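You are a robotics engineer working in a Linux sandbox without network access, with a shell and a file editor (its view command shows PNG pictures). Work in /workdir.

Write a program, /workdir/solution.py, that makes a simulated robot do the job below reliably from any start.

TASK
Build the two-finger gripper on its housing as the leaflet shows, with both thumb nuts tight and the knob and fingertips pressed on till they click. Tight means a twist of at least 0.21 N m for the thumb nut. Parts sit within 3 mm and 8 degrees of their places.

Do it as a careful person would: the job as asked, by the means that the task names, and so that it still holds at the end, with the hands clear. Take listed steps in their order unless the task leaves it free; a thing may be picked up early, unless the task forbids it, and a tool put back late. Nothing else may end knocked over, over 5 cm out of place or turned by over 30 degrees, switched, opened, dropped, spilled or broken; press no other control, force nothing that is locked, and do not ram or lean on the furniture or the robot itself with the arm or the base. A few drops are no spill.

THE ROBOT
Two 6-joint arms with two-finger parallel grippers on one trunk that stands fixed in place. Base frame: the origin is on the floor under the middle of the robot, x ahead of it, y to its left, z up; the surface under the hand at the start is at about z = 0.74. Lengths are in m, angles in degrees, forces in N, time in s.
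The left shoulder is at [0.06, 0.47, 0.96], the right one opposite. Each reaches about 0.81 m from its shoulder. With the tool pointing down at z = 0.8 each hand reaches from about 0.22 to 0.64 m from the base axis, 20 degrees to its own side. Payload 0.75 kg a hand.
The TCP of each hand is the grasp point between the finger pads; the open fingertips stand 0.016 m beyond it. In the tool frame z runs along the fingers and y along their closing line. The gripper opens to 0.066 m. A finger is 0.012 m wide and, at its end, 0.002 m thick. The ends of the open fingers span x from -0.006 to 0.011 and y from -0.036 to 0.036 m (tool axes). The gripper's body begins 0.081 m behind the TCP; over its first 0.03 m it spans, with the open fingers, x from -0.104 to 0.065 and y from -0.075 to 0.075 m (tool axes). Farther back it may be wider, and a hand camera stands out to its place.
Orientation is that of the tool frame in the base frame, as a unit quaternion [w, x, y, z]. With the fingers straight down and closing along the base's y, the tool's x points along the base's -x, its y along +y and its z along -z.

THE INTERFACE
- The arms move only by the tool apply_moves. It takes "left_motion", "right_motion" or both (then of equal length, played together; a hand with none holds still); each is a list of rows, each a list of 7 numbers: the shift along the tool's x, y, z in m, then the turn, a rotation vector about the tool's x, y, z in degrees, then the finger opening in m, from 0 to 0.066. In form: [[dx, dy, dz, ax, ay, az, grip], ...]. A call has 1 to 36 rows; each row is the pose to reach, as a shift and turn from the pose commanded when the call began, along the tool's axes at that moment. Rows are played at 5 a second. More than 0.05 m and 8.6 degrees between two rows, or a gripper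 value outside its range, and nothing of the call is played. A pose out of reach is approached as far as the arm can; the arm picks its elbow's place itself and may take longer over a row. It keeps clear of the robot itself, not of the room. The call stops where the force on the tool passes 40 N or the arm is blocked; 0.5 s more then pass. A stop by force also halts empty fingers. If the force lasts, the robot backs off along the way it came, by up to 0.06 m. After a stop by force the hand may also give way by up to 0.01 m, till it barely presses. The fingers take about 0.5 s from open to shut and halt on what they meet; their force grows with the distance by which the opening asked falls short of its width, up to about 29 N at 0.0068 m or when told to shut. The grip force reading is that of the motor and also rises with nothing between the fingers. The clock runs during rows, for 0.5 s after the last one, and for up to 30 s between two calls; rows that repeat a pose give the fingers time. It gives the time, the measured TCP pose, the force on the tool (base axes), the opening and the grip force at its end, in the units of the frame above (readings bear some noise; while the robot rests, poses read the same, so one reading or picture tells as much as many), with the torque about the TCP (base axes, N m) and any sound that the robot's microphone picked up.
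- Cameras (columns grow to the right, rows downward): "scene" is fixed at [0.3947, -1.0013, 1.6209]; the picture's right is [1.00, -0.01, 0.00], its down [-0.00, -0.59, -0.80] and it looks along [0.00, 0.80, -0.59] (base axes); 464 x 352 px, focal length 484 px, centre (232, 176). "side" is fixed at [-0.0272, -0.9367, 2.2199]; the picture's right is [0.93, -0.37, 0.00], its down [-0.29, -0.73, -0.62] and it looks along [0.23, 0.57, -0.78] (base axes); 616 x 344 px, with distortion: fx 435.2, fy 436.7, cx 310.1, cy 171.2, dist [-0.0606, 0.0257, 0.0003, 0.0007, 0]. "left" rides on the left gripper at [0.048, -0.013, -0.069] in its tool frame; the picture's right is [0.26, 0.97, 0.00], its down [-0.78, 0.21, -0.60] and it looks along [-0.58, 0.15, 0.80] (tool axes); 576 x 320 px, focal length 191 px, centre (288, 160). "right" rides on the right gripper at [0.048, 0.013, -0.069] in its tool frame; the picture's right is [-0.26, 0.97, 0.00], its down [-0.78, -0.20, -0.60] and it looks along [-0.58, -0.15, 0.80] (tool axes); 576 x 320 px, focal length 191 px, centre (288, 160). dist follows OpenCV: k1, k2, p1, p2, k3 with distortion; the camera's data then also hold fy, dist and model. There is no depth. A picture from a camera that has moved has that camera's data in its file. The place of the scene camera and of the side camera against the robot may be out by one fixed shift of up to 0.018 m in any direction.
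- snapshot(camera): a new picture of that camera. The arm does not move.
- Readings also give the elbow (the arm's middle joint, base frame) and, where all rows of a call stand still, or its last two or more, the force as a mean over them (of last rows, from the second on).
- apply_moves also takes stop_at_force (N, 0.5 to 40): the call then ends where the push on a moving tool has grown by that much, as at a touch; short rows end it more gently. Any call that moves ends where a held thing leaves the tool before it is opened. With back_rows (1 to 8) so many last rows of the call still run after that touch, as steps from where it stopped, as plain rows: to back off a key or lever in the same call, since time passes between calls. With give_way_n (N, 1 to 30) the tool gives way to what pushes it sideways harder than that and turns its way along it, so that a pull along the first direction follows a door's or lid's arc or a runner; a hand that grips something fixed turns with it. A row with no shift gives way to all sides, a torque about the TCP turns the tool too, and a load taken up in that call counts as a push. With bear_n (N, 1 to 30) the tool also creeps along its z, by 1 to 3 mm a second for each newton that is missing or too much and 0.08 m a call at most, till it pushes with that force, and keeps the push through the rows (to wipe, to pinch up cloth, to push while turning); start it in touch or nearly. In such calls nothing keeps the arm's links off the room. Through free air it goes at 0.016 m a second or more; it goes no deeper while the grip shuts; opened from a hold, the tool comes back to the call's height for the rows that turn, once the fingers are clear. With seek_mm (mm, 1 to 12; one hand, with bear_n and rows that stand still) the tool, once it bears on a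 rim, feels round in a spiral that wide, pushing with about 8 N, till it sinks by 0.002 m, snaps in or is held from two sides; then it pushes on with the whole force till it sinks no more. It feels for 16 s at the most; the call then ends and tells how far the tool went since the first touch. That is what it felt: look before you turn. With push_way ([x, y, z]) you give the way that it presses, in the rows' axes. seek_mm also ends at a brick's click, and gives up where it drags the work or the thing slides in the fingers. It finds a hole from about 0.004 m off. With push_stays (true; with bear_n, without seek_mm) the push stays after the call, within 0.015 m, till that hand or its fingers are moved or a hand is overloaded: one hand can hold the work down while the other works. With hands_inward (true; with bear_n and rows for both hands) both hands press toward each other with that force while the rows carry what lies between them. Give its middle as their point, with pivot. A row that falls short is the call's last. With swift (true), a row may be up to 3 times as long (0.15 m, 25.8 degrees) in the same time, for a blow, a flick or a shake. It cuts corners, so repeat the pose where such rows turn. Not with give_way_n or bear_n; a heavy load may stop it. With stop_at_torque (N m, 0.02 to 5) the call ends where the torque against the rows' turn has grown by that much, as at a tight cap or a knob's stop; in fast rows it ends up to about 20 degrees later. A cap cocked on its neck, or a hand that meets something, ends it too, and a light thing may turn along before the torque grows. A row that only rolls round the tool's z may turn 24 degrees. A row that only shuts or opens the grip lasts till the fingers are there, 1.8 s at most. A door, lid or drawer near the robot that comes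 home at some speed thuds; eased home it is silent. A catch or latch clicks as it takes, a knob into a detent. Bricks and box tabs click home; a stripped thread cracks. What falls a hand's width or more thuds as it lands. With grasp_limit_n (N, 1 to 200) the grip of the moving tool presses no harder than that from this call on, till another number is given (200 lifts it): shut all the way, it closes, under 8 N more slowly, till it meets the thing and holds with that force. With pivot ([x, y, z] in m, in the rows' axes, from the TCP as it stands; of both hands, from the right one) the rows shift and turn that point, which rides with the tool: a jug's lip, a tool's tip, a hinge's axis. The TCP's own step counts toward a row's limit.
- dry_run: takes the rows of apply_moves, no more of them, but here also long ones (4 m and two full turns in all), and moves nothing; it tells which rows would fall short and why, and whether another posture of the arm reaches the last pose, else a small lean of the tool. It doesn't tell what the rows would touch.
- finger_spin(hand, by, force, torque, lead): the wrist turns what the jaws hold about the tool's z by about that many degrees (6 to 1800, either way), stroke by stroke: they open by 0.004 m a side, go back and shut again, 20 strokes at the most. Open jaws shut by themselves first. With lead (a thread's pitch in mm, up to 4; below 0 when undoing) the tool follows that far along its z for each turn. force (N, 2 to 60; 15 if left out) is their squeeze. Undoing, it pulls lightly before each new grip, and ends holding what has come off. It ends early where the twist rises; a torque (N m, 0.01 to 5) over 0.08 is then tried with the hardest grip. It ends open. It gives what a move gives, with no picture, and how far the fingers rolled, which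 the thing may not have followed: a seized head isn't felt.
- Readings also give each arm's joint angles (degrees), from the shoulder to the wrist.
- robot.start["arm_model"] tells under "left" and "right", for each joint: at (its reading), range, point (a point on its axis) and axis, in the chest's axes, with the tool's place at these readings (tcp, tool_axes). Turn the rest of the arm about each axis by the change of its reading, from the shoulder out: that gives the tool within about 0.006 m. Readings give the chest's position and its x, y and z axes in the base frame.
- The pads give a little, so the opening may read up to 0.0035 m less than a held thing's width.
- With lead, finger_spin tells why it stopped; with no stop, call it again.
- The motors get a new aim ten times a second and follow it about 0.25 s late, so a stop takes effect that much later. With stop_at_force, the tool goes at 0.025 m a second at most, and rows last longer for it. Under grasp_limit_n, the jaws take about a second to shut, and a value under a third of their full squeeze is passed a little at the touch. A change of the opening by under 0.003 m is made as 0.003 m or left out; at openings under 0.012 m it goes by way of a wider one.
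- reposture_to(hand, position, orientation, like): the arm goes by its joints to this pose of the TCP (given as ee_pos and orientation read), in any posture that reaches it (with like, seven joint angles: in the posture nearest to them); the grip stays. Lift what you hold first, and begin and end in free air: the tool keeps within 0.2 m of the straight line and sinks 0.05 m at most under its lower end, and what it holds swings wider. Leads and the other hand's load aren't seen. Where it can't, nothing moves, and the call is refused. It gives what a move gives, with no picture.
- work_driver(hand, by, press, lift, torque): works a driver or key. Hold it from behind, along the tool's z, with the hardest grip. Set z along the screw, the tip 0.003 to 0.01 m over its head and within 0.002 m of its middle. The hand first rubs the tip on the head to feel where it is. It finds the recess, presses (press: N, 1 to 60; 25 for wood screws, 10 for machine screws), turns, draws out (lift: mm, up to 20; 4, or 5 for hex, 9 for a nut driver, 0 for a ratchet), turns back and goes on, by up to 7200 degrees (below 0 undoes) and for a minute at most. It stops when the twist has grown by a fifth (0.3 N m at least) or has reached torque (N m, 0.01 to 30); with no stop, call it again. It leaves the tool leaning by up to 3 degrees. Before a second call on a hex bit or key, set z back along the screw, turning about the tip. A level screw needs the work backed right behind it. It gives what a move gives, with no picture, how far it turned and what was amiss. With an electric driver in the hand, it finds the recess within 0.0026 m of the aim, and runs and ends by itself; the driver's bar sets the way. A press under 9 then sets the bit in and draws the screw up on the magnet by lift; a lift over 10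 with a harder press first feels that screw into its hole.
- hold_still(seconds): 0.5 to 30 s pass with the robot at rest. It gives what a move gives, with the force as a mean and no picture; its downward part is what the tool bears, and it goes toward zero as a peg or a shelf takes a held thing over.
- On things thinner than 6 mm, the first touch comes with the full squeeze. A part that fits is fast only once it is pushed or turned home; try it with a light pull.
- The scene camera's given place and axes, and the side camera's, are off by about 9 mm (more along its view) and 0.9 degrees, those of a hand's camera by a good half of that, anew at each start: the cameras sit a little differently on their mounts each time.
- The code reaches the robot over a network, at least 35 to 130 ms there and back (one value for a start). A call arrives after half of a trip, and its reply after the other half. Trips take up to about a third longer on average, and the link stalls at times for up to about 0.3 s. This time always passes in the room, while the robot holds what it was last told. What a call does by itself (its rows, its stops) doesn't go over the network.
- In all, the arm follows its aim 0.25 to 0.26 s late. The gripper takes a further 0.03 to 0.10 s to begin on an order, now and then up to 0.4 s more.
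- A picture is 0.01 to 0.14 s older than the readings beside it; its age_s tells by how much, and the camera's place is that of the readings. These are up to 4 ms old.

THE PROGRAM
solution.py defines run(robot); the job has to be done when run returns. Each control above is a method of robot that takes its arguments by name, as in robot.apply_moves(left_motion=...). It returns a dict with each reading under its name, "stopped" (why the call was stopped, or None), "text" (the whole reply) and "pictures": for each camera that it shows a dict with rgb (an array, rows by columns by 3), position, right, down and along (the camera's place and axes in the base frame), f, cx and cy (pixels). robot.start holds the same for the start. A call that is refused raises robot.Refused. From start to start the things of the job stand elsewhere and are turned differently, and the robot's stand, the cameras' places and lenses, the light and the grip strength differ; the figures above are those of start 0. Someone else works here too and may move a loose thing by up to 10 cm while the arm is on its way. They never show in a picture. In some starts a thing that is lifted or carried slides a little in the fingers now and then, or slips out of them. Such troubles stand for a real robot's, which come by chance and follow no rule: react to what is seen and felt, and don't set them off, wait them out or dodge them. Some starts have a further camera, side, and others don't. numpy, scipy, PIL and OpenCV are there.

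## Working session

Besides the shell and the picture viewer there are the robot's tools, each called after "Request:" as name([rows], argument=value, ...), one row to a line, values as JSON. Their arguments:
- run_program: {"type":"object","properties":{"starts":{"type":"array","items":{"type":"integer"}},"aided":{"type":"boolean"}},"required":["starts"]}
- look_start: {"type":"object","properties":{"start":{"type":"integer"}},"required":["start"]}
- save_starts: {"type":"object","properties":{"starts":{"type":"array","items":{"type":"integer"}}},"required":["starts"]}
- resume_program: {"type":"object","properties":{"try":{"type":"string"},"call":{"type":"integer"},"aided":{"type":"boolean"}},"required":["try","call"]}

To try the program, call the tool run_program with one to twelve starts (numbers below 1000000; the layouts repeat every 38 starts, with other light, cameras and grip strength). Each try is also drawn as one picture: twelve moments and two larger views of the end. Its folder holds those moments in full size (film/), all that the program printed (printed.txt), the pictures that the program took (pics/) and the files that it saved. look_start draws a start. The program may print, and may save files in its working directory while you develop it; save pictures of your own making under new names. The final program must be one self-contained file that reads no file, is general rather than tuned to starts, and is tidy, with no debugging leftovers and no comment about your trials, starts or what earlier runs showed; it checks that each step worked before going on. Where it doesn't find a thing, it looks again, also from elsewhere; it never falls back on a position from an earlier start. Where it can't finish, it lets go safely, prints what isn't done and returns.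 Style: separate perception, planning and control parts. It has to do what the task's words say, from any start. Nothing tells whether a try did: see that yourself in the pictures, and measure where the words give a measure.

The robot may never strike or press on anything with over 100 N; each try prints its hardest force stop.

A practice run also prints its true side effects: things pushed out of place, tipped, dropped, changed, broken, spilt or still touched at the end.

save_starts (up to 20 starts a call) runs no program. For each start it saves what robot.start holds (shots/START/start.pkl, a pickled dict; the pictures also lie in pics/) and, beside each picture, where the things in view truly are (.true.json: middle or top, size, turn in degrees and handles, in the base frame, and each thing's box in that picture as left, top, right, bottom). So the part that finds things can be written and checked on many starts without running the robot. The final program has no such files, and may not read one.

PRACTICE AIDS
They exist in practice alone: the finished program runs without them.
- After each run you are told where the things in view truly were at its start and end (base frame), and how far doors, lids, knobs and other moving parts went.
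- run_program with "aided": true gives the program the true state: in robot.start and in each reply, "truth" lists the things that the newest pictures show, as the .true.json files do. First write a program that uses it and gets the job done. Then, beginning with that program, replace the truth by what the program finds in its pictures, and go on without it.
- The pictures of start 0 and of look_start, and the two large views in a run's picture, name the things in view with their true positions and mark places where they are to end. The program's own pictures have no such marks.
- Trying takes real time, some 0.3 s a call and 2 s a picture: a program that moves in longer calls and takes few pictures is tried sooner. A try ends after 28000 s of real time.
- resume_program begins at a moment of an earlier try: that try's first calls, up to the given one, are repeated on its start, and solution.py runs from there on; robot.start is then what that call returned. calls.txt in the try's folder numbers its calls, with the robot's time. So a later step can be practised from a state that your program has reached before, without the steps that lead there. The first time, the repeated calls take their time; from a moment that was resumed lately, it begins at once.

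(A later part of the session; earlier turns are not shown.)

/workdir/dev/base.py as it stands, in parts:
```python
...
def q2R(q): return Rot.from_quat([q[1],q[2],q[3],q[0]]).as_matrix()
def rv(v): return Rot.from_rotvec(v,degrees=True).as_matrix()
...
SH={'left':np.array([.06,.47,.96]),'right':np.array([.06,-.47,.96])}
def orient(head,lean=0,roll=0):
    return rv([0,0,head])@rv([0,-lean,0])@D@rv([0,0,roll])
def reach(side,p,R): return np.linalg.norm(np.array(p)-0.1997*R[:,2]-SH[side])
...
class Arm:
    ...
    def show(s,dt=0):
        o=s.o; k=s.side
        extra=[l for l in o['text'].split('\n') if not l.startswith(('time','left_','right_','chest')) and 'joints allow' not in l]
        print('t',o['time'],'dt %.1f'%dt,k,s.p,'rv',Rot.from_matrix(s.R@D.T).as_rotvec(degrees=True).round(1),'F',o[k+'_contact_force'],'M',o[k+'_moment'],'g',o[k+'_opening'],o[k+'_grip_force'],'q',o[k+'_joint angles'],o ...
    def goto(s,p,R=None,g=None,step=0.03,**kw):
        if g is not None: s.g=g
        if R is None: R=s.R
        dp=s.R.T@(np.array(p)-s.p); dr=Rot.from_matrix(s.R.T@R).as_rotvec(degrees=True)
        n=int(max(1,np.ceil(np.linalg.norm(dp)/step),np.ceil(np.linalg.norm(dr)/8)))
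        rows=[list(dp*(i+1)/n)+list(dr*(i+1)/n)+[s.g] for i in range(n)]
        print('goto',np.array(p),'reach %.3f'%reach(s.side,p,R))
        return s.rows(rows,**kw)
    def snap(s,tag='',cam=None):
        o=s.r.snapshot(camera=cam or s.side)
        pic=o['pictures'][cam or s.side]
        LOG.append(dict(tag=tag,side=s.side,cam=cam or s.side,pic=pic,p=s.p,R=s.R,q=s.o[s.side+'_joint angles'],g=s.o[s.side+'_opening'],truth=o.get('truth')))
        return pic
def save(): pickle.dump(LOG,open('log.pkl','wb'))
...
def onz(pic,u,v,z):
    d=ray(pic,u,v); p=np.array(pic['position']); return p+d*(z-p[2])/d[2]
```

```bash
cd /workdir; cat >> dev/base.py <<'E'
SG={'left':-1,'right':1}
def Rz(a): return rv([0,0,a])
def Ry(a): return rv([0,a,0])
def fk(side,q):
    s=SG[side]; R=Rz(s*q[0])@Ry(q[1]); p=SH[side]+R@[0.06,0,0.3]
    R=R@Ry(q[3]); p=p+R@[0,0,0.3]; R=R@Rz(s*q[4])@Ry(q[5])@Rz(s*q[6])
    return p+R@[0,0,0.1997],R
def ik(side,p,R,flip=False):
    s=SG[side]; w=np.array(p)-0.1997*R[:,2]-SH[side]; h=np.degrees(np.arctan2(w[1],w[0])); d=np.linalg.norm(w)
    a=np.hypot(.06,.3); c=(d*d-a*a-.09)/(2*a*.3)
    if c>1: return None
    e=np.arccos(c); q2=np.degrees(np.arctan2(np.hypot(w[0],w[1]),w[2])-np.arctan2(.3*np.sin(e),a+.3*np.cos(e))-np.arctan2(.06,.3)); q4=np.degrees(e+np.arctan2(.06,.3))
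    M=(Rz(h)@Ry(q2+q4)).T@R; x,y,z=Rot.from_matrix(M).as_euler('ZYZ',degrees=True)
    if flip: x,y,z=(x+360)%360-180,-y,(z+360)%360-180
    return np.array([s*h,q2,0,q4,s*x,y,s*z])
def R2q(R):
    q=Rot.from_matrix(R).as_quat(); return [float(q[3]),float(q[0]),float(q[1]),float(q[2])]
def repost(A,p,R,flip=False):
    q=ik(A.side,p,R,flip); print('repost',p,q)
    try:
        A.o=A.r.reposture_to(hand=A.side,position=[float(x) for x in p],orientation=R2q(R),like=[float(x) for x in q]); A.show()
    except Exception as e: print('refused',e)
import builtins
_f=None
def print(*a,**k):
    global _f
    if _f is None: _f=open('log.txt','w') if os.path.exists('.link') else sys.stdout
    builtins.print(*a,**k,file=_f,flush=True)
E
cat dev/base.py > solution.py; cat >> solution.py <<'E'
def poses():
    a=np.array([0.66,-0.09,0.742]); b=np.array([0.58,0.335,0.742]); up=np.array([0.149,0.028,0.266])
    nrm=np.cross(b-a,up); nrm/=np.linalg.norm(nrm)
    out=[]
    for v,lean in ((0.75,88),(0.45,80),(0.2,68)):
      for u in ((0.85,0.6,0.35,0.2) if v!=0.45 else (0.2,0.35,0.6,0.85)):
        X=a+u*(b-a)+v*up
        p=X-nrm*0.045
        h=np.degrees(np.arctan2(p[1]-.47,p[0]-.06))
        R=orient(h*0.45,lean,165)
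        out.append((p,R))
    return out
def run(robot):
    A=Arm(robot,'left'); B=Arm(robot,'right')
    B.goto([0.3,-0.3,1.05])
    P=poses()
    repost(A,P[0][0]+[-0.05,0,0.1],P[0][1],True)
    for p,R in P:
        A.goto(p,R); A.snap()
    save()
E
python3 - <<'E'
exec(open('solution.py').read())
d=pickle.load(open('shots/0/start.pkl','rb'))
for k in ('left','right'):
    print(fk(k,d[k+'_joint angles']),d[k+'_ee_pos'],ik(k,d[k+'_ee_pos'],q2R(d[k+'_orientation'])),d[k+'_joint angles'])
for p,R in poses(): print(p,ik('left',p,R),ik('left',p,R,True))
E
```

```text
(array([0.4135, 0.3332, 1.0583]), array([[-0.9999,  0.0018, -0.0137],
       [ 0.0018,  1.    ,  0.0034],
       [ 0.0137,  0.0034, -0.9999]])) [0.4133, 0.3331, 1.0585] [21.163   4.1276  0.     85.2458  0.0338 91.3505 21.049 ] [21.1, 4.2, 0.0, 85.2, 0.1, 91.4, 21.0]
(array([ 0.2852, -0.0525,  1.0478]), array([[-1.    ,  0.0002, -0.0043],
       [ 0.0003,  0.9999, -0.0116],
       [ 0.0043, -0.0116, -0.9999]])) [0.2849, -0.0529, 1.0477] [61.6761 24.5316  0.     57.9267 -0.0231 98.31   61.7875] [61.7, 24.6, 0.0, 57.8, -0.1, 98.3, 61.7]
[0.6653 0.285  0.9638] [  21.2436   34.0207    0.       98.9086 -159.7266   42.6919    0.2939] [  21.2436   34.0207    0.       98.9086   20.2734  -42.6919 -179.7061]
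[0.6853 0.1788 0.9638] [  30.4305   43.1659    0.       80.6629 -146.5041   36.5359  -12.305 ] [ 30.4305  43.1659   0.      80.6629  33.4959 -36.5359 167.695 ]
[0.7053 0.0725 0.9638] [  37.6332   58.173     0.       50.5858 -123.4207   28.3937  -37.2598] [ 37.6332  58.173    0.      50.5858  56.5793 -28.3937 142.7402]
[0.7173 0.0088 0.9638] None None
[0.6726 0.0004 0.884 ] [ 44.1898  71.1006   0.      34.7117 -98.9653  27.2377 -59.8108] [ 44.1898  71.1006   0.      34.7117  81.0347 -27.2377 120.1892]
[0.6606 0.0641 0.884 ] [  40.7351   57.1732    0.       63.6131 -125.9165   31.4553  -29.9493] [ 40.7351  57.1732   0.      63.6131  54.0835 -31.4553 150.0507]
[0.6406 0.1704 0.884 ] [  33.569    44.7899    0.       90.1683 -145.7723   39.4635   -8.8388] [ 33.569   44.7899   0.      90.1683  34.2277 -39.4635 171.1612]
[0.6206 0.2766 0.884 ] [  24.1399   36.9344    0.      107.8456 -158.6024   46.4522    2.6634] [  24.1399   36.9344    0.      107.8456   21.3976  -46.4522 -177.3366]
[0.5834 0.2696 0.8175] [  26.5237   39.1117    0.      111.986  -155.3793   40.8635    2.4572] [  26.5237   39.1117    0.      111.986    24.6207  -40.8635 -177.5428]
[0.6034 0.1634 0.8175] [  36.0375   46.3062    0.       94.2176 -139.5749   33.6338  -11.4   ] [ 36.0375  46.3062   0.      94.2176  40.4251 -33.6338 168.6   ]
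[0.6234 0.0571 0.8175] [  43.0994   57.7987    0.       68.3125 -113.8922   27.2011  -37.812 ] [ 43.0994  57.7987   0.      68.3125  66.1078 -27.2011 142.188 ]
[ 0.6354 -0.0066  0.8175] [ 46.4545  69.7932   0.      42.7521 -85.6332  26.4475 -68.3233] [ 46.4545  69.7932   0.      42.7521  94.3668 -26.4475 111.6767]
```

```bash
cd /workdir; sed -i 's/repost(A,P\[0\]\[0\]+\[-0.05,0,0.1\],P\[0\]\[1\],True)/repost(A,P[0][0]+[-0.03,0,0.03],P[0][1],False)/; s/(0.85,0.6,0.35,0.2) if v!=0.45 else (0.2,0.35,0.6,0.85)/(0.85,0.6,0.4,0.25) if v!=0.45 else (0.25,0.4,0.6,0.85)/' solution.py
```

```text
(no output)
```

Request:
run_program(starts=[0])

```text
start 0: the program ran to its end; ended at 22 s after 26 calls; force stops 2, the hardest at 40 N; side effects: gripper housing is still touched; picture: runs/006_start0/film.png
truly, at the start (base frame, m): gripper housing middle [0.418, 0.128, 0.792], turned -162.0 degrees; motor middle [0.27, 0.315, 0.772], turned 71.0 degrees; driver board middle [0.555, 0.332, 0.756], turned -167.0 degrees; capacitor middle [0.235, 0.185, 0.756], turned 51.0 degrees; rack guide middle [0.314, 0.436, 0.755], turned -145.0 degrees; gripper cover middle [0.472, 0.342, 0.744], turned -115.0 degrees; pinion middle [0.43, -0.168, 0.76], turned -56.0 degrees; guide bush middle [0.463, -0.274, 0.748], turned 49.0 degrees; toothed rack middle [0.606, -0.286, 0.76], turned -117.0 degrees; thick washer middle [0.268, -0.019, 0.766], turned -94.0 degrees; gripper finger middle [0.205, 0.042, 0.772], turned -136.0 degrees; dowel pin middle [0.317, 0.257, 0.753], turned -46.0 degrees; toothed rack middle [0.292, -0.247, 0.76], turned 130.0 degrees; thick washer middle [0.265, -0.065, 0.766], turned -94.0 degrees; gripper finger middle [0.492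, 0.002, 0.772], turned 168.0 degrees; pinion knob middle [0.402, -0.073, 0.746], turned 102.0 degrees
truly, at the end (base frame, m): gripper housing middle [0.426, 0.109, 0.792], turned -175.0 degrees; motor middle [0.27, 0.315, 0.772], turned 71.0 degrees; driver board middle [0.555, 0.332, 0.756], turned -167.0 degrees; capacitor middle [0.235, 0.185, 0.756], turned 51.0 degrees; rack guide middle [0.314, 0.436, 0.755], turned -145.0 degrees; gripper cover middle [0.472, 0.342, 0.744], turned -115.0 degrees; pinion middle [0.43, -0.168, 0.76], turned -56.0 degrees; guide bush middle [0.463, -0.274, 0.748], turned 49.0 degrees; toothed rack middle [0.606, -0.286, 0.76], turned -117.0 degrees; thick washer middle [0.268, -0.019, 0.766], turned -94.0 degrees; gripper finger middle [0.205, 0.042, 0.772], turned -136.0 degrees; toothed rack middle [0.292, -0.247, 0.76], turned 130.0 degrees; thick washer middle [0.265, -0.065, 0.766], turned -94.0 degrees; gripper finger middle [0.492, 0.002, 0.772], turned 168.0 degrees; pinion knob middle [0.402, -0.073, 0.746], turned 102.0 degrees; thumb nut middle [0.206, -0.02, 0.752], turned -132.0 degrees
```

```bash
cd /workdir; cut -c1-250 runs/006_start0/log.txt; cat > dev/mont.py <<'E'
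import sys,pickle,numpy as np,cv2
def mont(ims,cols,scale=1,out='v/m.png',labels=None):
    h=max(i.shape[0] for i in ims); w=max(i.shape[1] for i in ims)
    h=int(h*scale); w=int(w*scale)
    rows=(len(ims)+cols-1)//cols
    M=np.zeros((rows*h,cols*w,3),np.uint8)
    for k,im in enumerate(ims):
        im=np.ascontiguousarray(im)
        if scale!=1: im=cv2.resize(im,None,fx=scale,fy=scale,interpolation=cv2.INTER_CUBIC if scale>1 else cv2.INTER_AREA)[:h,:w].copy()
        else: im=im.copy()
        cv2.putText(im,str(labels[k] if labels else k),(3,14),0,0.5,(255,0,255),1)
        M[k//cols*h:k//cols*h+im.shape[0],k%cols*w:k%cols*w+im.shape[1]]=im
    cv2.imwrite(out,M[...,::-1])
if __name__=='__main__':
    L=pickle.load(open(sys.argv[1]+'/log.pkl','rb'))
    idx=eval(sys.argv[2]) if len(sys.argv)>2 else range(len(L))
    mont([L[i]['pic']['rgb'] for i in idx],int(sys.argv[3]) if len(sys.argv)>3 else 3,float(sys.argv[4]) if len(sys.argv)>4 else 1,labels=[f"{i} {L[i]['tag']}" for i in idx])
E
python3 dev/mont.py runs/006_start0
```

```text
goto [ 0.3  -0.3   1.05] reach 0.415
t 2.4 dt 1.3 right [ 0.3017 -0.2995  1.0476] rv [-0.6  0.9 -0.1] F [5.4, 4.3, 2.8] M [-0.09, 0.09, -0.02] g 0.0661 0.1 q [35.2, -11.2, 0.0, 104.7, 0.1, 87.5, 35.2] None []
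repost [0.6353 0.285  0.9938] [  22.765    26.3768    0.      105.7826 -157.2537   42.3867   -1.666 ]
t 6.2 dt 0.0 left [0.6361 0.2867 0.9922] rv [ 118.5  -23.4 -125.5] F [1.3, -0.5, 1.2] M [-0.08, -0.16, 0.12] g 0.0661 0.1 q [22.7, 26.6, 0.0, 105.5, -156.4, 42.3, -2.1] None []
goto [0.6653 0.285  0.9638] reach 0.437
t 7.1 dt 1.3 left [0.66   0.2822 0.9561] rv [ 118.3  -23.7 -127.3] F [-6.2, 2.1, 1.7] M [-0.02, 0.07, 0.01] g 0.0661 0.1 q [21.6, 34.0, 0.0, 100.0, -159.9, 42.6, 0.1] None []
goto [0.6853 0.1788 0.9638] reach 0.498
t 8.5 dt 0.9 left [0.6881 0.1825 0.9647] rv [ 120.5  -27.8 -126.8] F [-7.0, 3.3, 2.5] M [-0.03, -0.15, 0.04] g 0.0661 0.0 q [30.0, 43.5, 0.0, 80.3, -147.2, 36.9, -11.9] None []
goto [0.7013 0.0938 0.9638] reach 0.555
t 9.7 dt 1.5 left [0.7011 0.0933 0.9623] rv [ 120.5  -30.8 -129.1] F [-9.3, 5.6, 1.4] M [0.0, -0.14, 0.12] g 0.0661 0.1 q [36.3, 54.4, 0.0, 58.4, -130.5, 30.1, -29.8] None []
goto [0.7133 0.03   0.9638] reach 0.602
t 10.9 dt 0.8 left [0.7142 0.0344 0.9633] rv [-120.4   31.6  129.6] F [-6.3, 5.6, 3.4] M [0.01, -0.07, 0.17] g 0.0661 0.1 q [39.8, 70.1, 0.0, 26.5, -98.9, 25.1, -64.7] None ['left hand out of reach, approached as far as the arm can: row 3 (row 3: joi
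goto [0.6686 0.0216 0.884 ] reach 0.577
t 12.3 dt 1.5 left [0.6706 0.0219 0.8853] rv [-111.3   31.8  136.3] F [2.6, -2.1, 0.1] M [0.06, -0.01, -0.07] g 0.0661 0.1 q [42.9, 65.4, 0.0, 46.7, -112.9, 28.2, -44.7] None []
goto [0.6566 0.0854 0.884 ] reach 0.528
t 13.5 dt 0.7 left [0.6508 0.0835 0.858 ] rv [-109.3   28.9  139.9] F [7.1, -5.8, -4.5] M [0.01, 0.13, -0.08] g 0.0661 0.0 q [40.0, 56.2, 0.0, 70.1, -130.5, 33.1, -24.1] None []
goto [0.6406 0.1704 0.884 ] reach 0.468
t 14.9 dt 1.1 left [0.6411 0.171  0.8861] rv [ 111.   -26.9 -136.3] F [6.7, -4.1, -4.2] M [0.01, 0.19, -0.05] g 0.0661 0.1 q [33.5, 44.6, 0.0, 90.1, -145.6, 39.3, -9.1] None []
goto [0.6206 0.2766 0.884 ] reach 0.403
t 16.3 dt 1.3 left [0.6219 0.2753 0.8854] rv [ 110.2  -23.6 -133.7] F [5.9, -2.6, -4.0] M [0.01, 0.18, -0.04] g 0.0661 0.0 q [24.2, 37.1, 0.0, 107.4, -158.6, 46.4, 3.1] None []
goto [0.5834 0.2696 0.8175] reach 0.387
t 17.5 dt 1.3 left [0.5896 0.2699 0.8404] rv [  98.7  -21.9 -142.6] F [2.5, -1.4, 0.5] M [0.01, -0.19, -0.01] g 0.0661 0.0 q [26.3, 37.0, 0.0, 111.8, -155.2, 41.3, 2.3] None []
goto [0.6034 0.1634 0.8175] reach 0.454
t 19.0 dt 1.4 left [0.6023 0.1766 0.8121] rv [-97.1  20.5 149.5] F [-13.5, 18.0, 11.3] M [0.4, 1.26, -2.05] g 0.0661 0.1 q [35.0, 46.0, 0.0, 95.8, -140.3, 33.9, -13.8] None []
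goto [0.6194 0.0784 0.8175] reach 0.516
t 20.1 dt 1.1 left [0.6113 0.1621 0.8096] rv [-96.7  19.5 149.3] F [7.3, -5.9, 0.9] M [-0.05, 0.74, 0.07] g 0.0661 0.1 q [35.9, 48.2, 0.0, 91.1, -135.9, 32.2, -18.8] stopped in row 3 (left hand): the force on the tool passed its limit at 40 N (the re
goto [0.6314 0.0146 0.8175] reach 0.566
t 21.5 dt 1.4 left [0.6228 0.1427 0.8103] rv [-95.5  15.3 146.5] F [6.2, -6.8, 2.3] M [-0.1, 0.79, 0.19] g 0.0661 0.0 q [37.1, 50.9, 0.0, 84.8, -129.1, 30.4, -29.8] stopped in row 4 (left hand): the force on the tool passed its limit at 40 N (the rea
```

View /workdir/v/m.png

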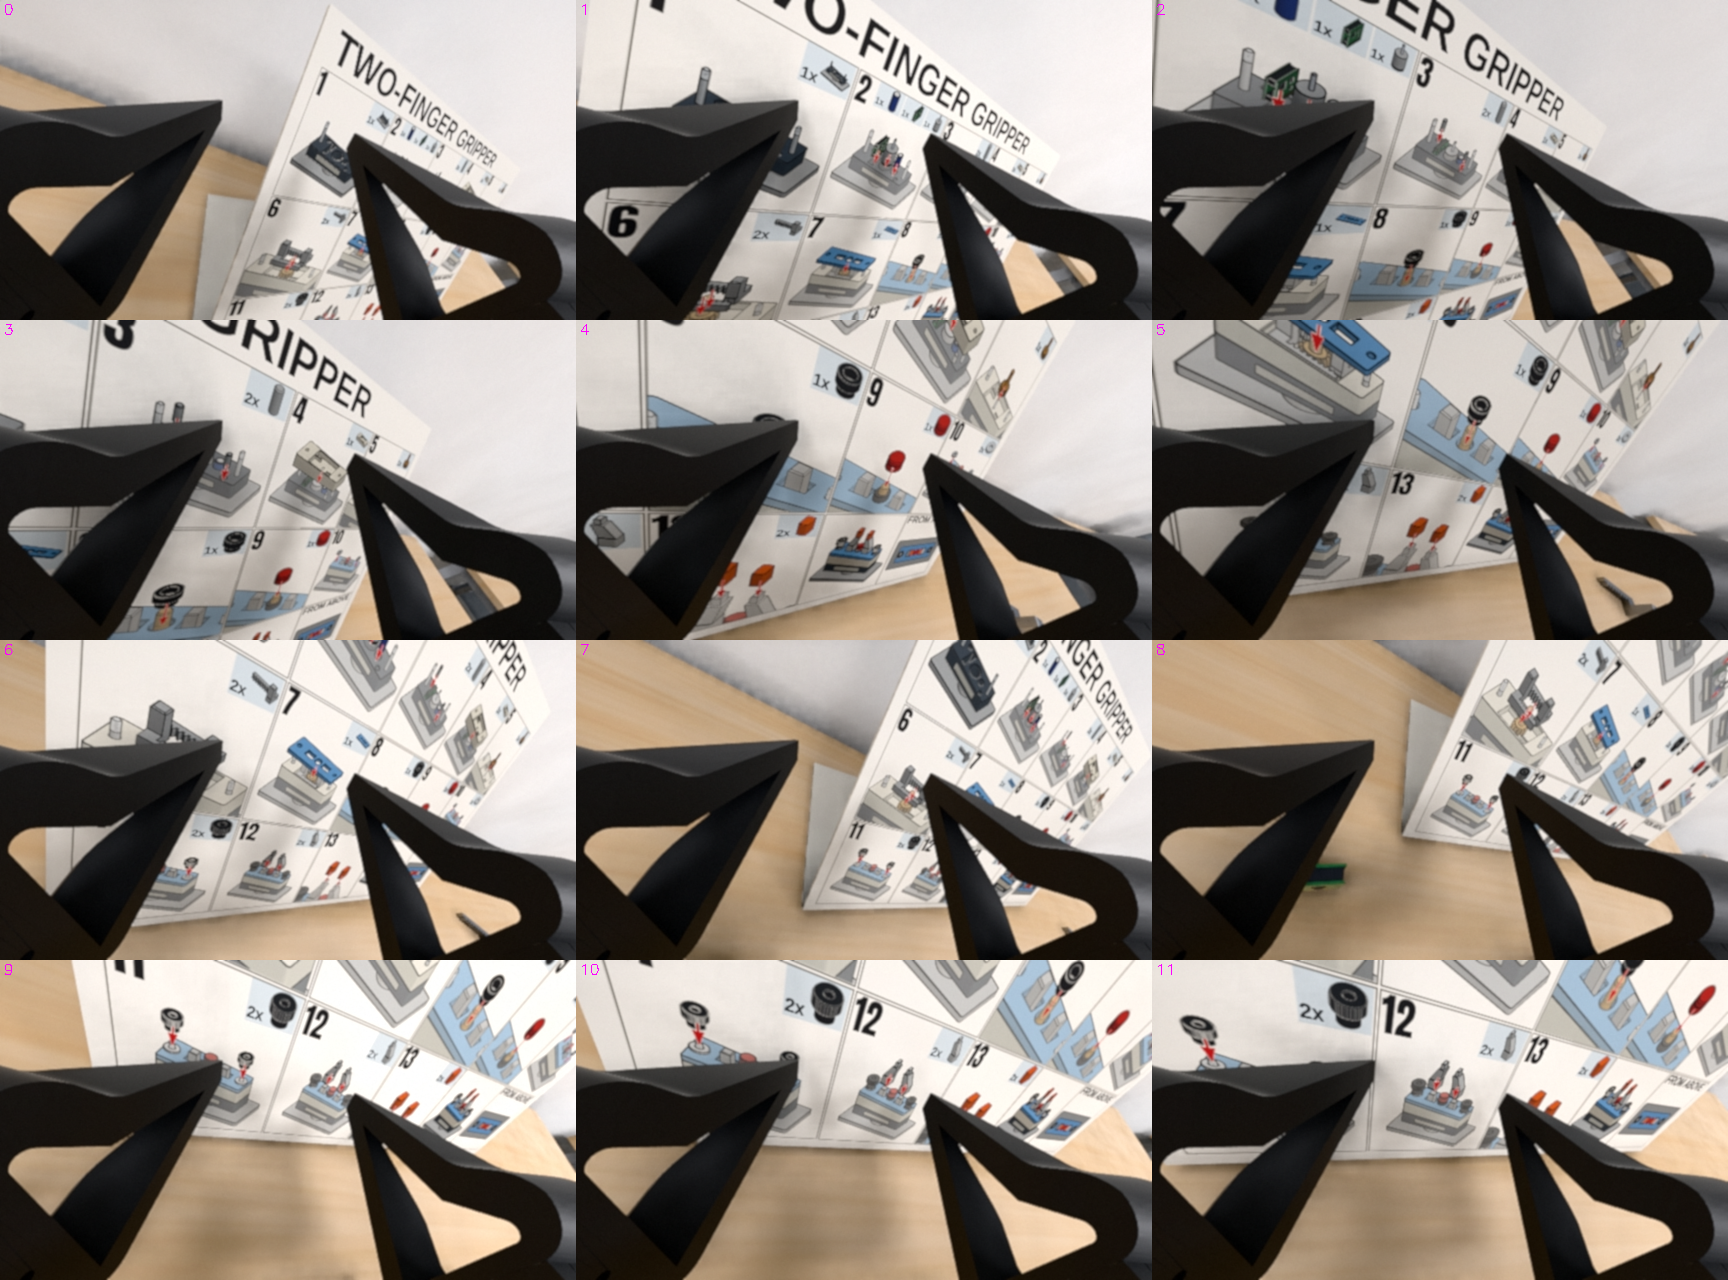

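```bash
cd /workdir; python3 - <<'E'
import sys; sys.path.insert(0,'dev')
from mont import *
ims=[]
for s in range(28):
    d=pickle.load(open(f'shots/{s}/start.pkl','rb'))
    o=[]
    for c in ('left','right','scene','side'):
        g=cv2.cvtColor(d['pictures'][c]['rgb'],cv2.COLOR_RGB2GRAY).astype(np.float32)
        gm=np.hypot(cv2.Sobel(g,cv2.CV_32F,1,0,ksize=1),cv2.Sobel(g,cv2.CV_32F,0,1,ksize=1))
        nz=np.median(np.abs(g-cv2.GaussianBlur(g,(0,0),1)))
        o.append('%s sharp %3.0f noise %.2f p90 %3.0f'%(c,np.percentile(gm,99.7)/np.percentile(g,90)*100,nz,np.percentile(g,90)))
    print(s,' | '.join(o))
    if s>=12: ims.append(d['pictures']['scene']['rgb'])
mont(ims,4,labels=list(range(12,28)))
E
```

```text
0 left sharp  57 noise 0.57 p90 234 | right sharp 103 noise 0.85 p90 206 | scene sharp  73 noise 0.73 p90 226 | side sharp  84 noise 0.82 p90 222
1 left sharp  76 noise 0.59 p90 210 | right sharp  97 noise 0.86 p90 222 | scene sharp  75 noise 1.32 p90 202 | side sharp  71 noise 0.61 p90 188
2 left sharp  82 noise 0.65 p90 194 | right sharp  92 noise 0.97 p90 220 | scene sharp 124 noise 1.51 p90 190 | side sharp  76 noise 0.71 p90 208
3 left sharp  94 noise 1.22 p90 243 | right sharp 106 noise 0.93 p90 225 | scene sharp 115 noise 0.87 p90 168 | side sharp  67 noise 1.04 p90 210
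4 left sharp 109 noise 0.90 p90 213 | right sharp 112 noise 1.41 p90 188 | scene sharp  90 noise 0.95 p90 195 | side sharp  57 noise 1.05 p90 204
5 left sharp  60 noise 0.72 p90 206 | right sharp  77 noise 0.63 p90 209 | scene sharp  86 noise 1.51 p90 185 | side sharp  58 noise 1.17 p90 200
6 left sharp  86 noise 1.02 p90 207 | right sharp  91 noise 0.69 p90 220 | scene sharp  91 noise 1.02 p90 202 | side sharp  76 noise 0.95 p90 200
7 left sharp 132 noise 1.43 p90 196 | right sharp  84 noise 1.01 p90 230 | scene sharp 133 noise 1.07 p90 215 | side sharp  73 noise 1.48 p90 218
8 left sharp  68 noise 0.62 p90 231 | right sharp  88 noise 0.84 p90 247 | scene sharp 114 noise 1.09 p90 228 | side sharp  85 noise 1.61 p90 222
9 left sharp  85 noise 1.10 p90 219 | right sharp  96 noise 1.04 p90 228 | scene sharp  88 noise 0.80 p90 190 | side sharp  76 noise 0.74 p90 236
10 left sharp 121 noise 1.57 p90 203 | right sharp  98 noise 0.74 p90 233 | scene sharp  90 noise 0.88 p90 212 | side sharp  95 noise 0.89 p90 229
11 left sharp  91 noise 0.76 p90 204 | right sharp 106 noise 0.71 p90 232 | scene sharp 119 noise 1.53 p90 232 | side sharp  76 noise 0.73 p90 192
12 left sharp  87 noise 1.22 p90 205 | right sharp  71 noise 0.68 p90 106 | scene sharp  76 noise 0.89 p90 209 | side sharp 100 noise 1.08 p90 197
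13 left sharp  92 noise 0.92 p90 224 | right sharp  72 noise 0.56 p90 254 | scene sharp  84 noise 0.68 p90 253 | side sharp  86 noise 1.23 p90 221
14 left sharp  66 noise 0.82 p90 212 | right sharp  94 noise 0.82 p90 244 | scene sharp  93 noise 1.07 p90 234 | side sharp  67 noise 0.90 p90 244
15 left sharp 132 noise 0.90 p90 224 | right sharp 100 noise 0.96 p90 230 | scene sharp 109 noise 1.02 p90 198 | side sharp  89 noise 0.85 p90 210
16 left sharp  77 noise 1.14 p90 223 | right sharp 124 noise 1.45 p90 218 | scene sharp 100 noise 1.43 p90 251 | side sharp  96 noise 1.00 p90 200
17 left sharp  80 noise 0.79 p90 201 | right sharp  84 noise 1.06 p90 215 | scene sharp 102 noise 1.28 p90 204 | side sharp  85 noise 1.03 p90 231
18 left sharp  86 noise 1.45 p90 237 | right sharp  85 noise 0.56 p90 253 | scene sharp  84 noise 0.74 p90 226 | side sharp  83 noise 0.70 p90 230
19 left sharp  89 noise 0.99 p90 219 | right sharp  80 noise 1.22 p90 215 | scene sharp 114 noise 1.31 p90 237 | side sharp  74 noise 1.09 p90 230
20 left sharp  92 noise 0.66 p90 230 | right sharp  63 noise 1.51 p90 225 | scene sharp 115 noise 1.34 p90 216 | side sharp  74 noise 1.02 p90 198
21 left sharp  85 noise 0.71 p90 179 | right sharp  75 noise 0.61 p90 207 | scene sharp 103 noise 1.26 p90 185 | side sharp  88 noise 0.82 p90 176
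22 left sharp  89 noise 1.03 p90 198 | right sharp  93 noise 1.11 p90 200 | scene sharp 125 noise 0.92 p90 203 | side sharp  92 noise 1.50 p90 193
23 left sharp  65 noise 1.02 p90 195 | right sharp  70 noise 0.88 p90 190 | scene sharp 104 noise 1.37 p90 199 | side sharp  70 noise 0.87 p90 204
24 left sharp  69 noise 1.00 p90 232 | right sharp  59 noise 0.56 p90 229 | scene sharp  73 noise 0.72 p90 236 | side sharp  59 noise 0.69 p90 220
25 left sharp  98 noise 1.15 p90 249 | right sharp  78 noise 0.69 p90 254 | scene sharp 138 noise 1.44 p90 202 | side sharp  84 noise 1.33 p90 252
26 left sharp  80 noise 0.63 p90 214 | right sharp 106 noise 1.09 p90 173 | scene sharp 104 noise 1.22 p90 177 | side sharp  88 noise 1.32 p90 203
27 left sharp  93 noise 0.69 p90 198 | right sharp 119 noise 0.72 p90 236 | scene sharp 113 noise 1.72 p90 244 | side sharp  72 noise 1.04 p90 232
```

View /workdir/v/m.png

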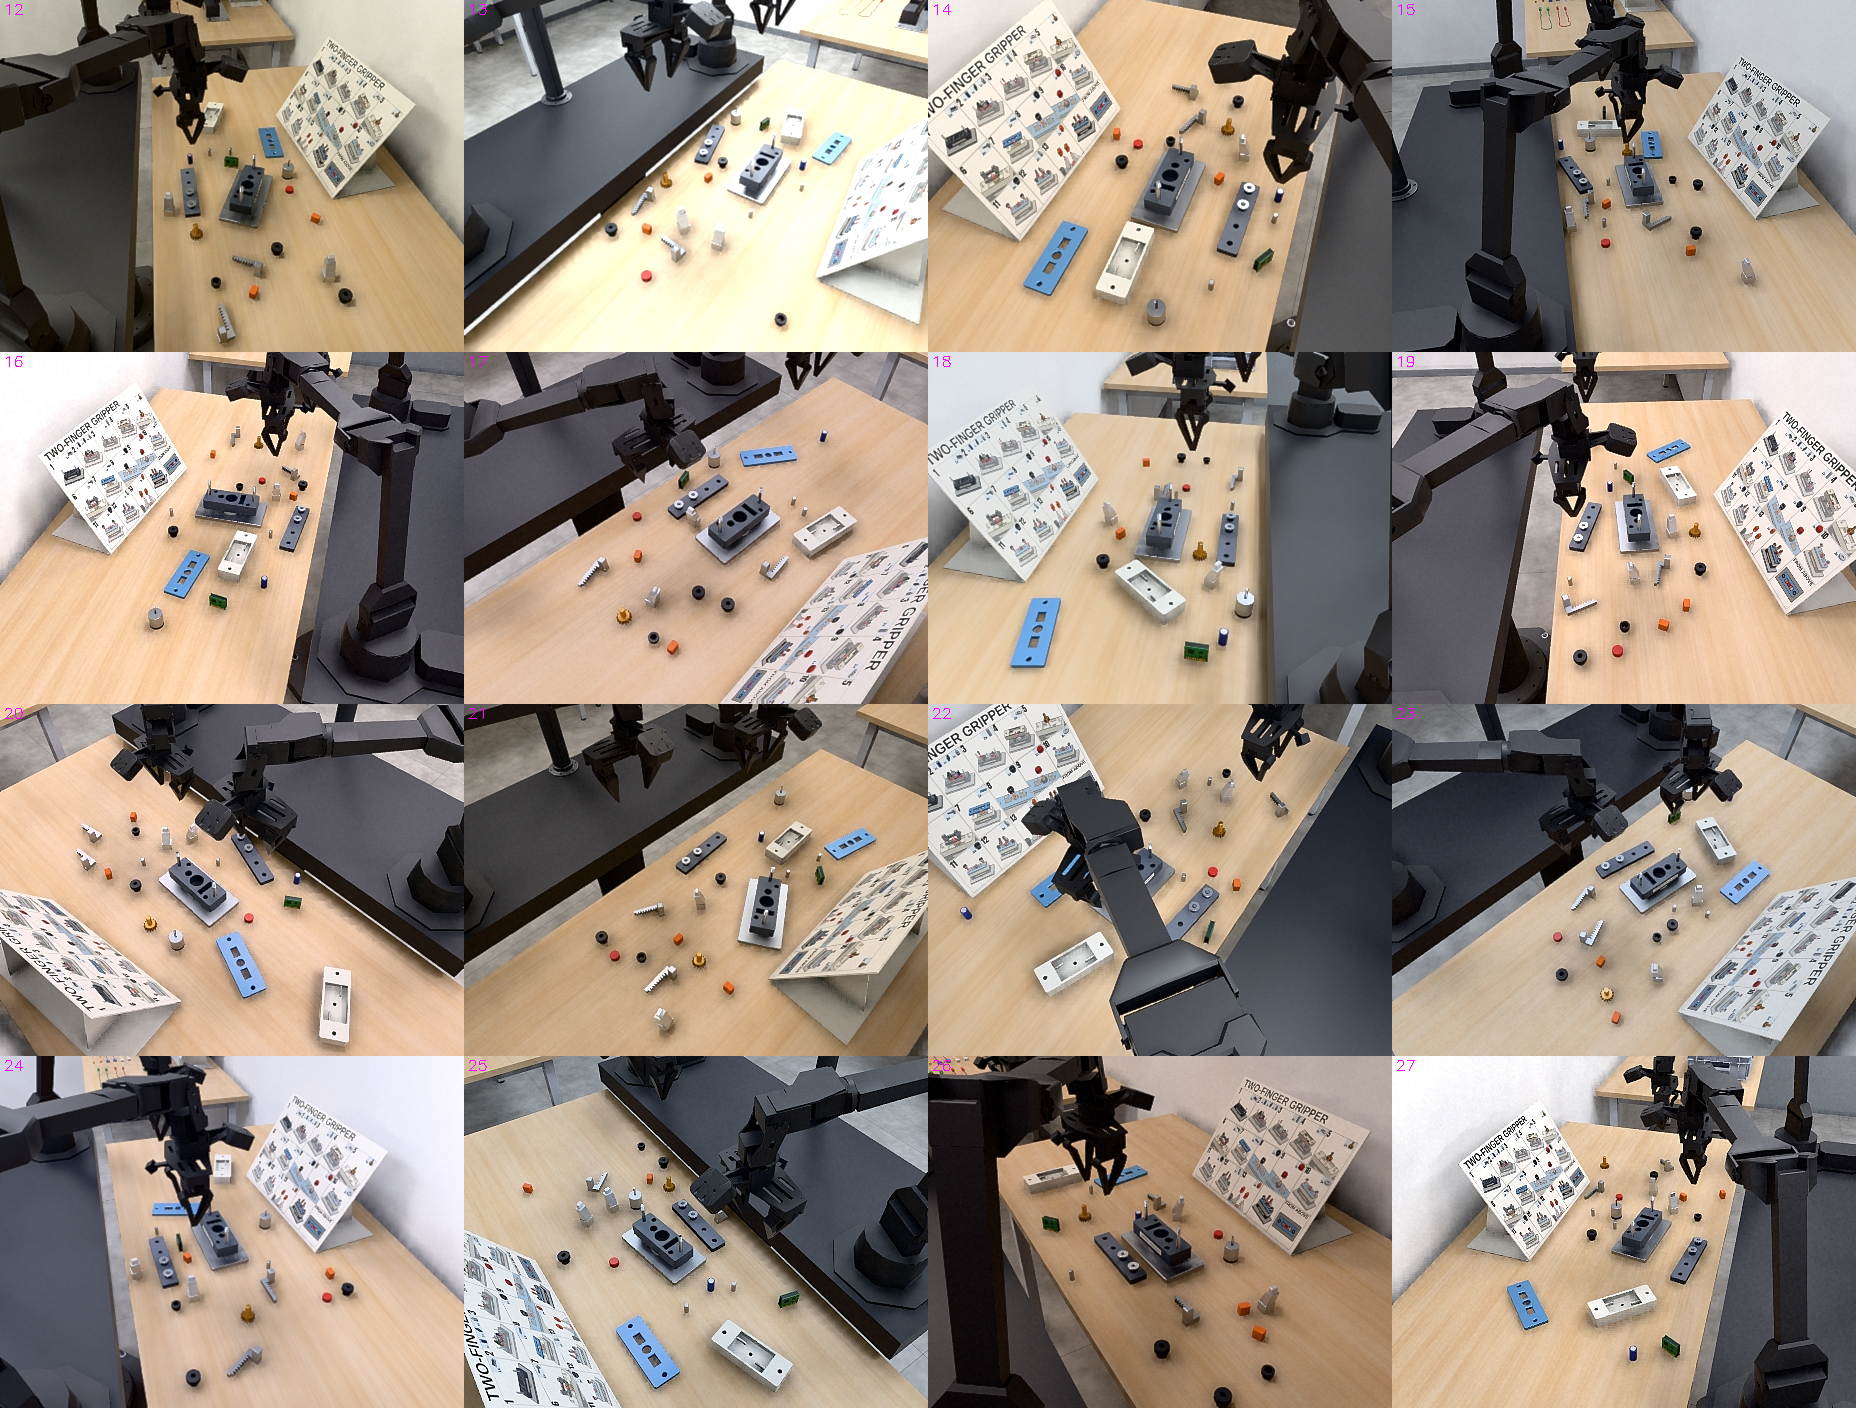

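```bash
cd /workdir; cat dev/base.py > solution.py; cat >> solution.py <<'E'
def geom(pic):
    a=onz(pic,364,220,.742); b=onz(pic,297,132,.742)
    e=(b-a)/np.linalg.norm(b-a); n=np.array([e[1],-e[0],0]); up=n*.152+[0,0,.266]
    nrm=np.cross(b-a,up); nrm/=np.linalg.norm(nrm)
    return a,b,up,nrm
def poses(pic,side):
    a,b,up,nrm=geom(pic)
    out=[]
    us=(0.89,0.695,0.5) if side=='left' else (0.11,0.305)
    for k,v in enumerate((0.80,0.53,0.26)):
      for u in (us if k!=1 else us[::-1]):
        X=a+u*(b-a)+v*up
        p=X-nrm*0.04
        h=np.degrees(np.arctan2(p[1]-SH[side][1],p[0]-.06))
        for lean in range(45,100,3):
            R=orient(h*0.6,lean,0)
            if reach(side,p,R)<0.6: break
        out.append((p,R))
    return out
def run(robot):
    A=Arm(robot,'left'); B=Arm(robot,'right')
    pic=robot.start['pictures']['scene']
    B.goto([0.3,-0.3,1.05])
    for H in (A,B):
        P=poses(pic,H.side)
        H.goto([0.45,-SG[H.side]*0.3,1.05],orient(SG[H.side]*20,25))
        H.goto(P[0][0]+[-0.04,0,0.04],P[0][1])
        for p,R in P:
            H.goto(p,R); H.snap()
        H.goto(H.p+[-0.03,0,0.12])
        H.goto([0.45,-SG[H.side]*0.3,1.05],orient(SG[H.side]*20,25))
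    save()
E
python3 - <<'E'
exec(open('solution.py').read())
d=pickle.load(open('shots/15/start.pkl','rb'))
print(geom(d['pictures']['scene']))
for k in ('left','right'):
  for p,R in poses(d['pictures']['scene'],k): print(p,ik(k,p,R),R[:,2])
E
```

```text
(array([ 0.6611, -0.1324,  0.742 ]), array([0.6072, 0.334 , 0.742 ]), array([0.151 , 0.0174, 0.266 ]), array([ 0.8625,  0.0996, -0.4961]))
[0.6994 0.2926 0.9746] [17.1717 36.7028  0.     62.6607 -9.4185 36.2778 13.1996] [ 0.6978 -0.1143 -0.7071]
[0.7099 0.2017 0.9746] [ 24.6684  48.3659   0.      41.369  -10.9529  46.3431  15.5869] [ 0.6877 -0.1646 -0.7071]
[0.7204 0.1108 0.9746] [ 31.908   56.5088   0.      33.6839 -23.9616  32.9611  27.9662] [ 0.8276 -0.255  -0.5   ]
[0.6797 0.1061 0.9028] [ 33.3618  56.3999   0.      39.7249 -16.2984  41.0427  23.2423] [ 0.6715 -0.2215 -0.7071]
[0.6692 0.197  0.9028] [ 26.7068  42.0549   0.      67.1179 -18.7537  27.7519  25.4327] [ 0.6846 -0.1769 -0.7071]
[0.6587 0.2879 0.9028] [ 18.8778  33.7263   0.      82.4119 -18.1731  20.1242  23.3265] [ 0.696  -0.1246 -0.7071]
[0.6179 0.2832 0.831 ] [ 20.8338  35.4296   0.      95.7309 -58.349    8.0686  65.0058] [ 0.6939 -0.1362 -0.7071]
[0.6284 0.1923 0.831 ] [ 28.9995  42.3718   0.      81.9114 -39.7392  14.8255  48.3332] [ 0.681  -0.1904 -0.7071]
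[0.6389 0.1013 0.831 ] [ 35.8017  52.8124   0.      61.0399 -28.0733  24.9558  37.4947] [ 0.6666 -0.236  -0.7071]
[ 0.7414 -0.0711  0.9746] [ 34.3176  66.3318   0.      27.4129 -71.0472  16.8468  72.8491] [ 0.9382  0.3086 -0.1564]
[0.7309 0.0198 0.9746] None [0.9178 0.3649 0.1564]
[0.6902 0.0151 0.9028] None [0.9122 0.3788 0.1564]
[ 0.7007 -0.0758  0.9028] [ 35.0047  64.1169   0.      29.0883 -22.3655  35.9866  28.0086] [ 0.7651  0.2629 -0.5878]
[ 0.6599 -0.0805  0.831 ] [ 36.1856  60.4374   0.      45.745  -22.1552  31.9445  30.8101] [ 0.6653  0.2395 -0.7071]
[0.6494 0.0104 0.831 ] [ 43.6808  71.42     0.      31.6534 -44.5686  25.185   52.1223] [ 0.7941  0.3455 -0.5   ]
```

```bash
cd /workdir; sed -i "s/us=(0.89,0.695,0.5) if side=='left' else (0.11,0.305)/us=(0.89,0.695,0.5,0.36) if side=='left' else (0.09,0.2)/; s/range(45,100,3)/range(54,100,3)/" solution.py
```

```text
(no output)
```

Request:
run_program(starts=[15])

```text
start 15: the program ran to its end; ended at 47 s after 45 calls; force stops 0; side effects: none; picture: runs/007_start15/film.png
truly, at the start (base frame, m): gripper housing middle [0.396, 0.038, 0.792], turned -90.0 degrees; motor middle [0.288, 0.251, 0.772], turned -118.0 degrees; driver board middle [0.36, 0.454, 0.756], turned -9.0 degrees; capacitor middle [0.199, 0.27, 0.756], turned -19.0 degrees; rack guide middle [0.333, 0.349, 0.755], turned -9.0 degrees; gripper cover middle [0.479, 0.238, 0.744], turned -98.0 degrees; pinion middle [0.395, 0.205, 0.76], turned 32.0 degrees; guide bush middle [0.494, 0.038, 0.748], turned 177.0 degrees; dowel pin middle [0.28, -0.113, 0.753], turned -48.0 degrees; toothed rack middle [0.251, -0.041, 0.76], turned 89.0 degrees; thick washer middle [0.233, 0.099, 0.766], turned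 -74.0 degrees; gripper finger middle [0.196, -0.106, 0.772], turned -82.0 degrees; dowel pin middle [0.315, 0.057, 0.753], turned 16.0 degrees; toothed rack middle [0.412, -0.12, 0.76], turned -154.0 degrees; thick washer middle [0.246, 0.055, 0.766], turned -74.0 degrees; gripper finger middle [0.561, -0.343, 0.772], turned 4.0 degrees
truly, at the end (base frame, m): gripper housing middle [0.396, 0.038, 0.792], turned -90.0 degrees; motor middle [0.288, 0.251, 0.772], turned -118.0 degrees; driver board middle [0.36, 0.454, 0.756], turned -9.0 degrees; capacitor middle [0.199, 0.27, 0.756], turned -19.0 degrees; rack guide middle [0.333, 0.349, 0.755], turned -9.0 degrees; gripper cover middle [0.479, 0.238, 0.744], turned -98.0 degrees; pinion middle [0.395, 0.205, 0.76], turned 32.0 degrees; guide bush middle [0.494, 0.038, 0.748], turned 177.0 degrees; dowel pin middle [0.28, -0.113, 0.753], turned -48.0 degrees; toothed rack middle [0.251, -0.041, 0.76], turned 89.0 degrees; thick washer middle [0.233, 0.099, 0.766], turned -74.0 degrees; gripper finger middle [0.196, -0.106, 0.772], turned -82.0 degrees; dowel pin middle [0.315, 0.057, 0.753], turned 16.0 degrees; toothed rack middle [0.412, -0.12, 0.76], turned -154.0 degrees; thick washer middle [0.246, 0.055, 0.766], turned -74.0 degrees; gripper finger middle [0.561, -0.343, 0.772], turned 4.0 degrees
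```

```bash
cd /workdir; python3 - <<'E'
import sys; sys.path.insert(0,'dev')
from mont import *
L=pickle.load(open('runs/007_start15/log.pkl','rb'))
mont([l['pic']['rgb'][::-1,::-1] for l in L],3)
E
```

```text
(no output)
```

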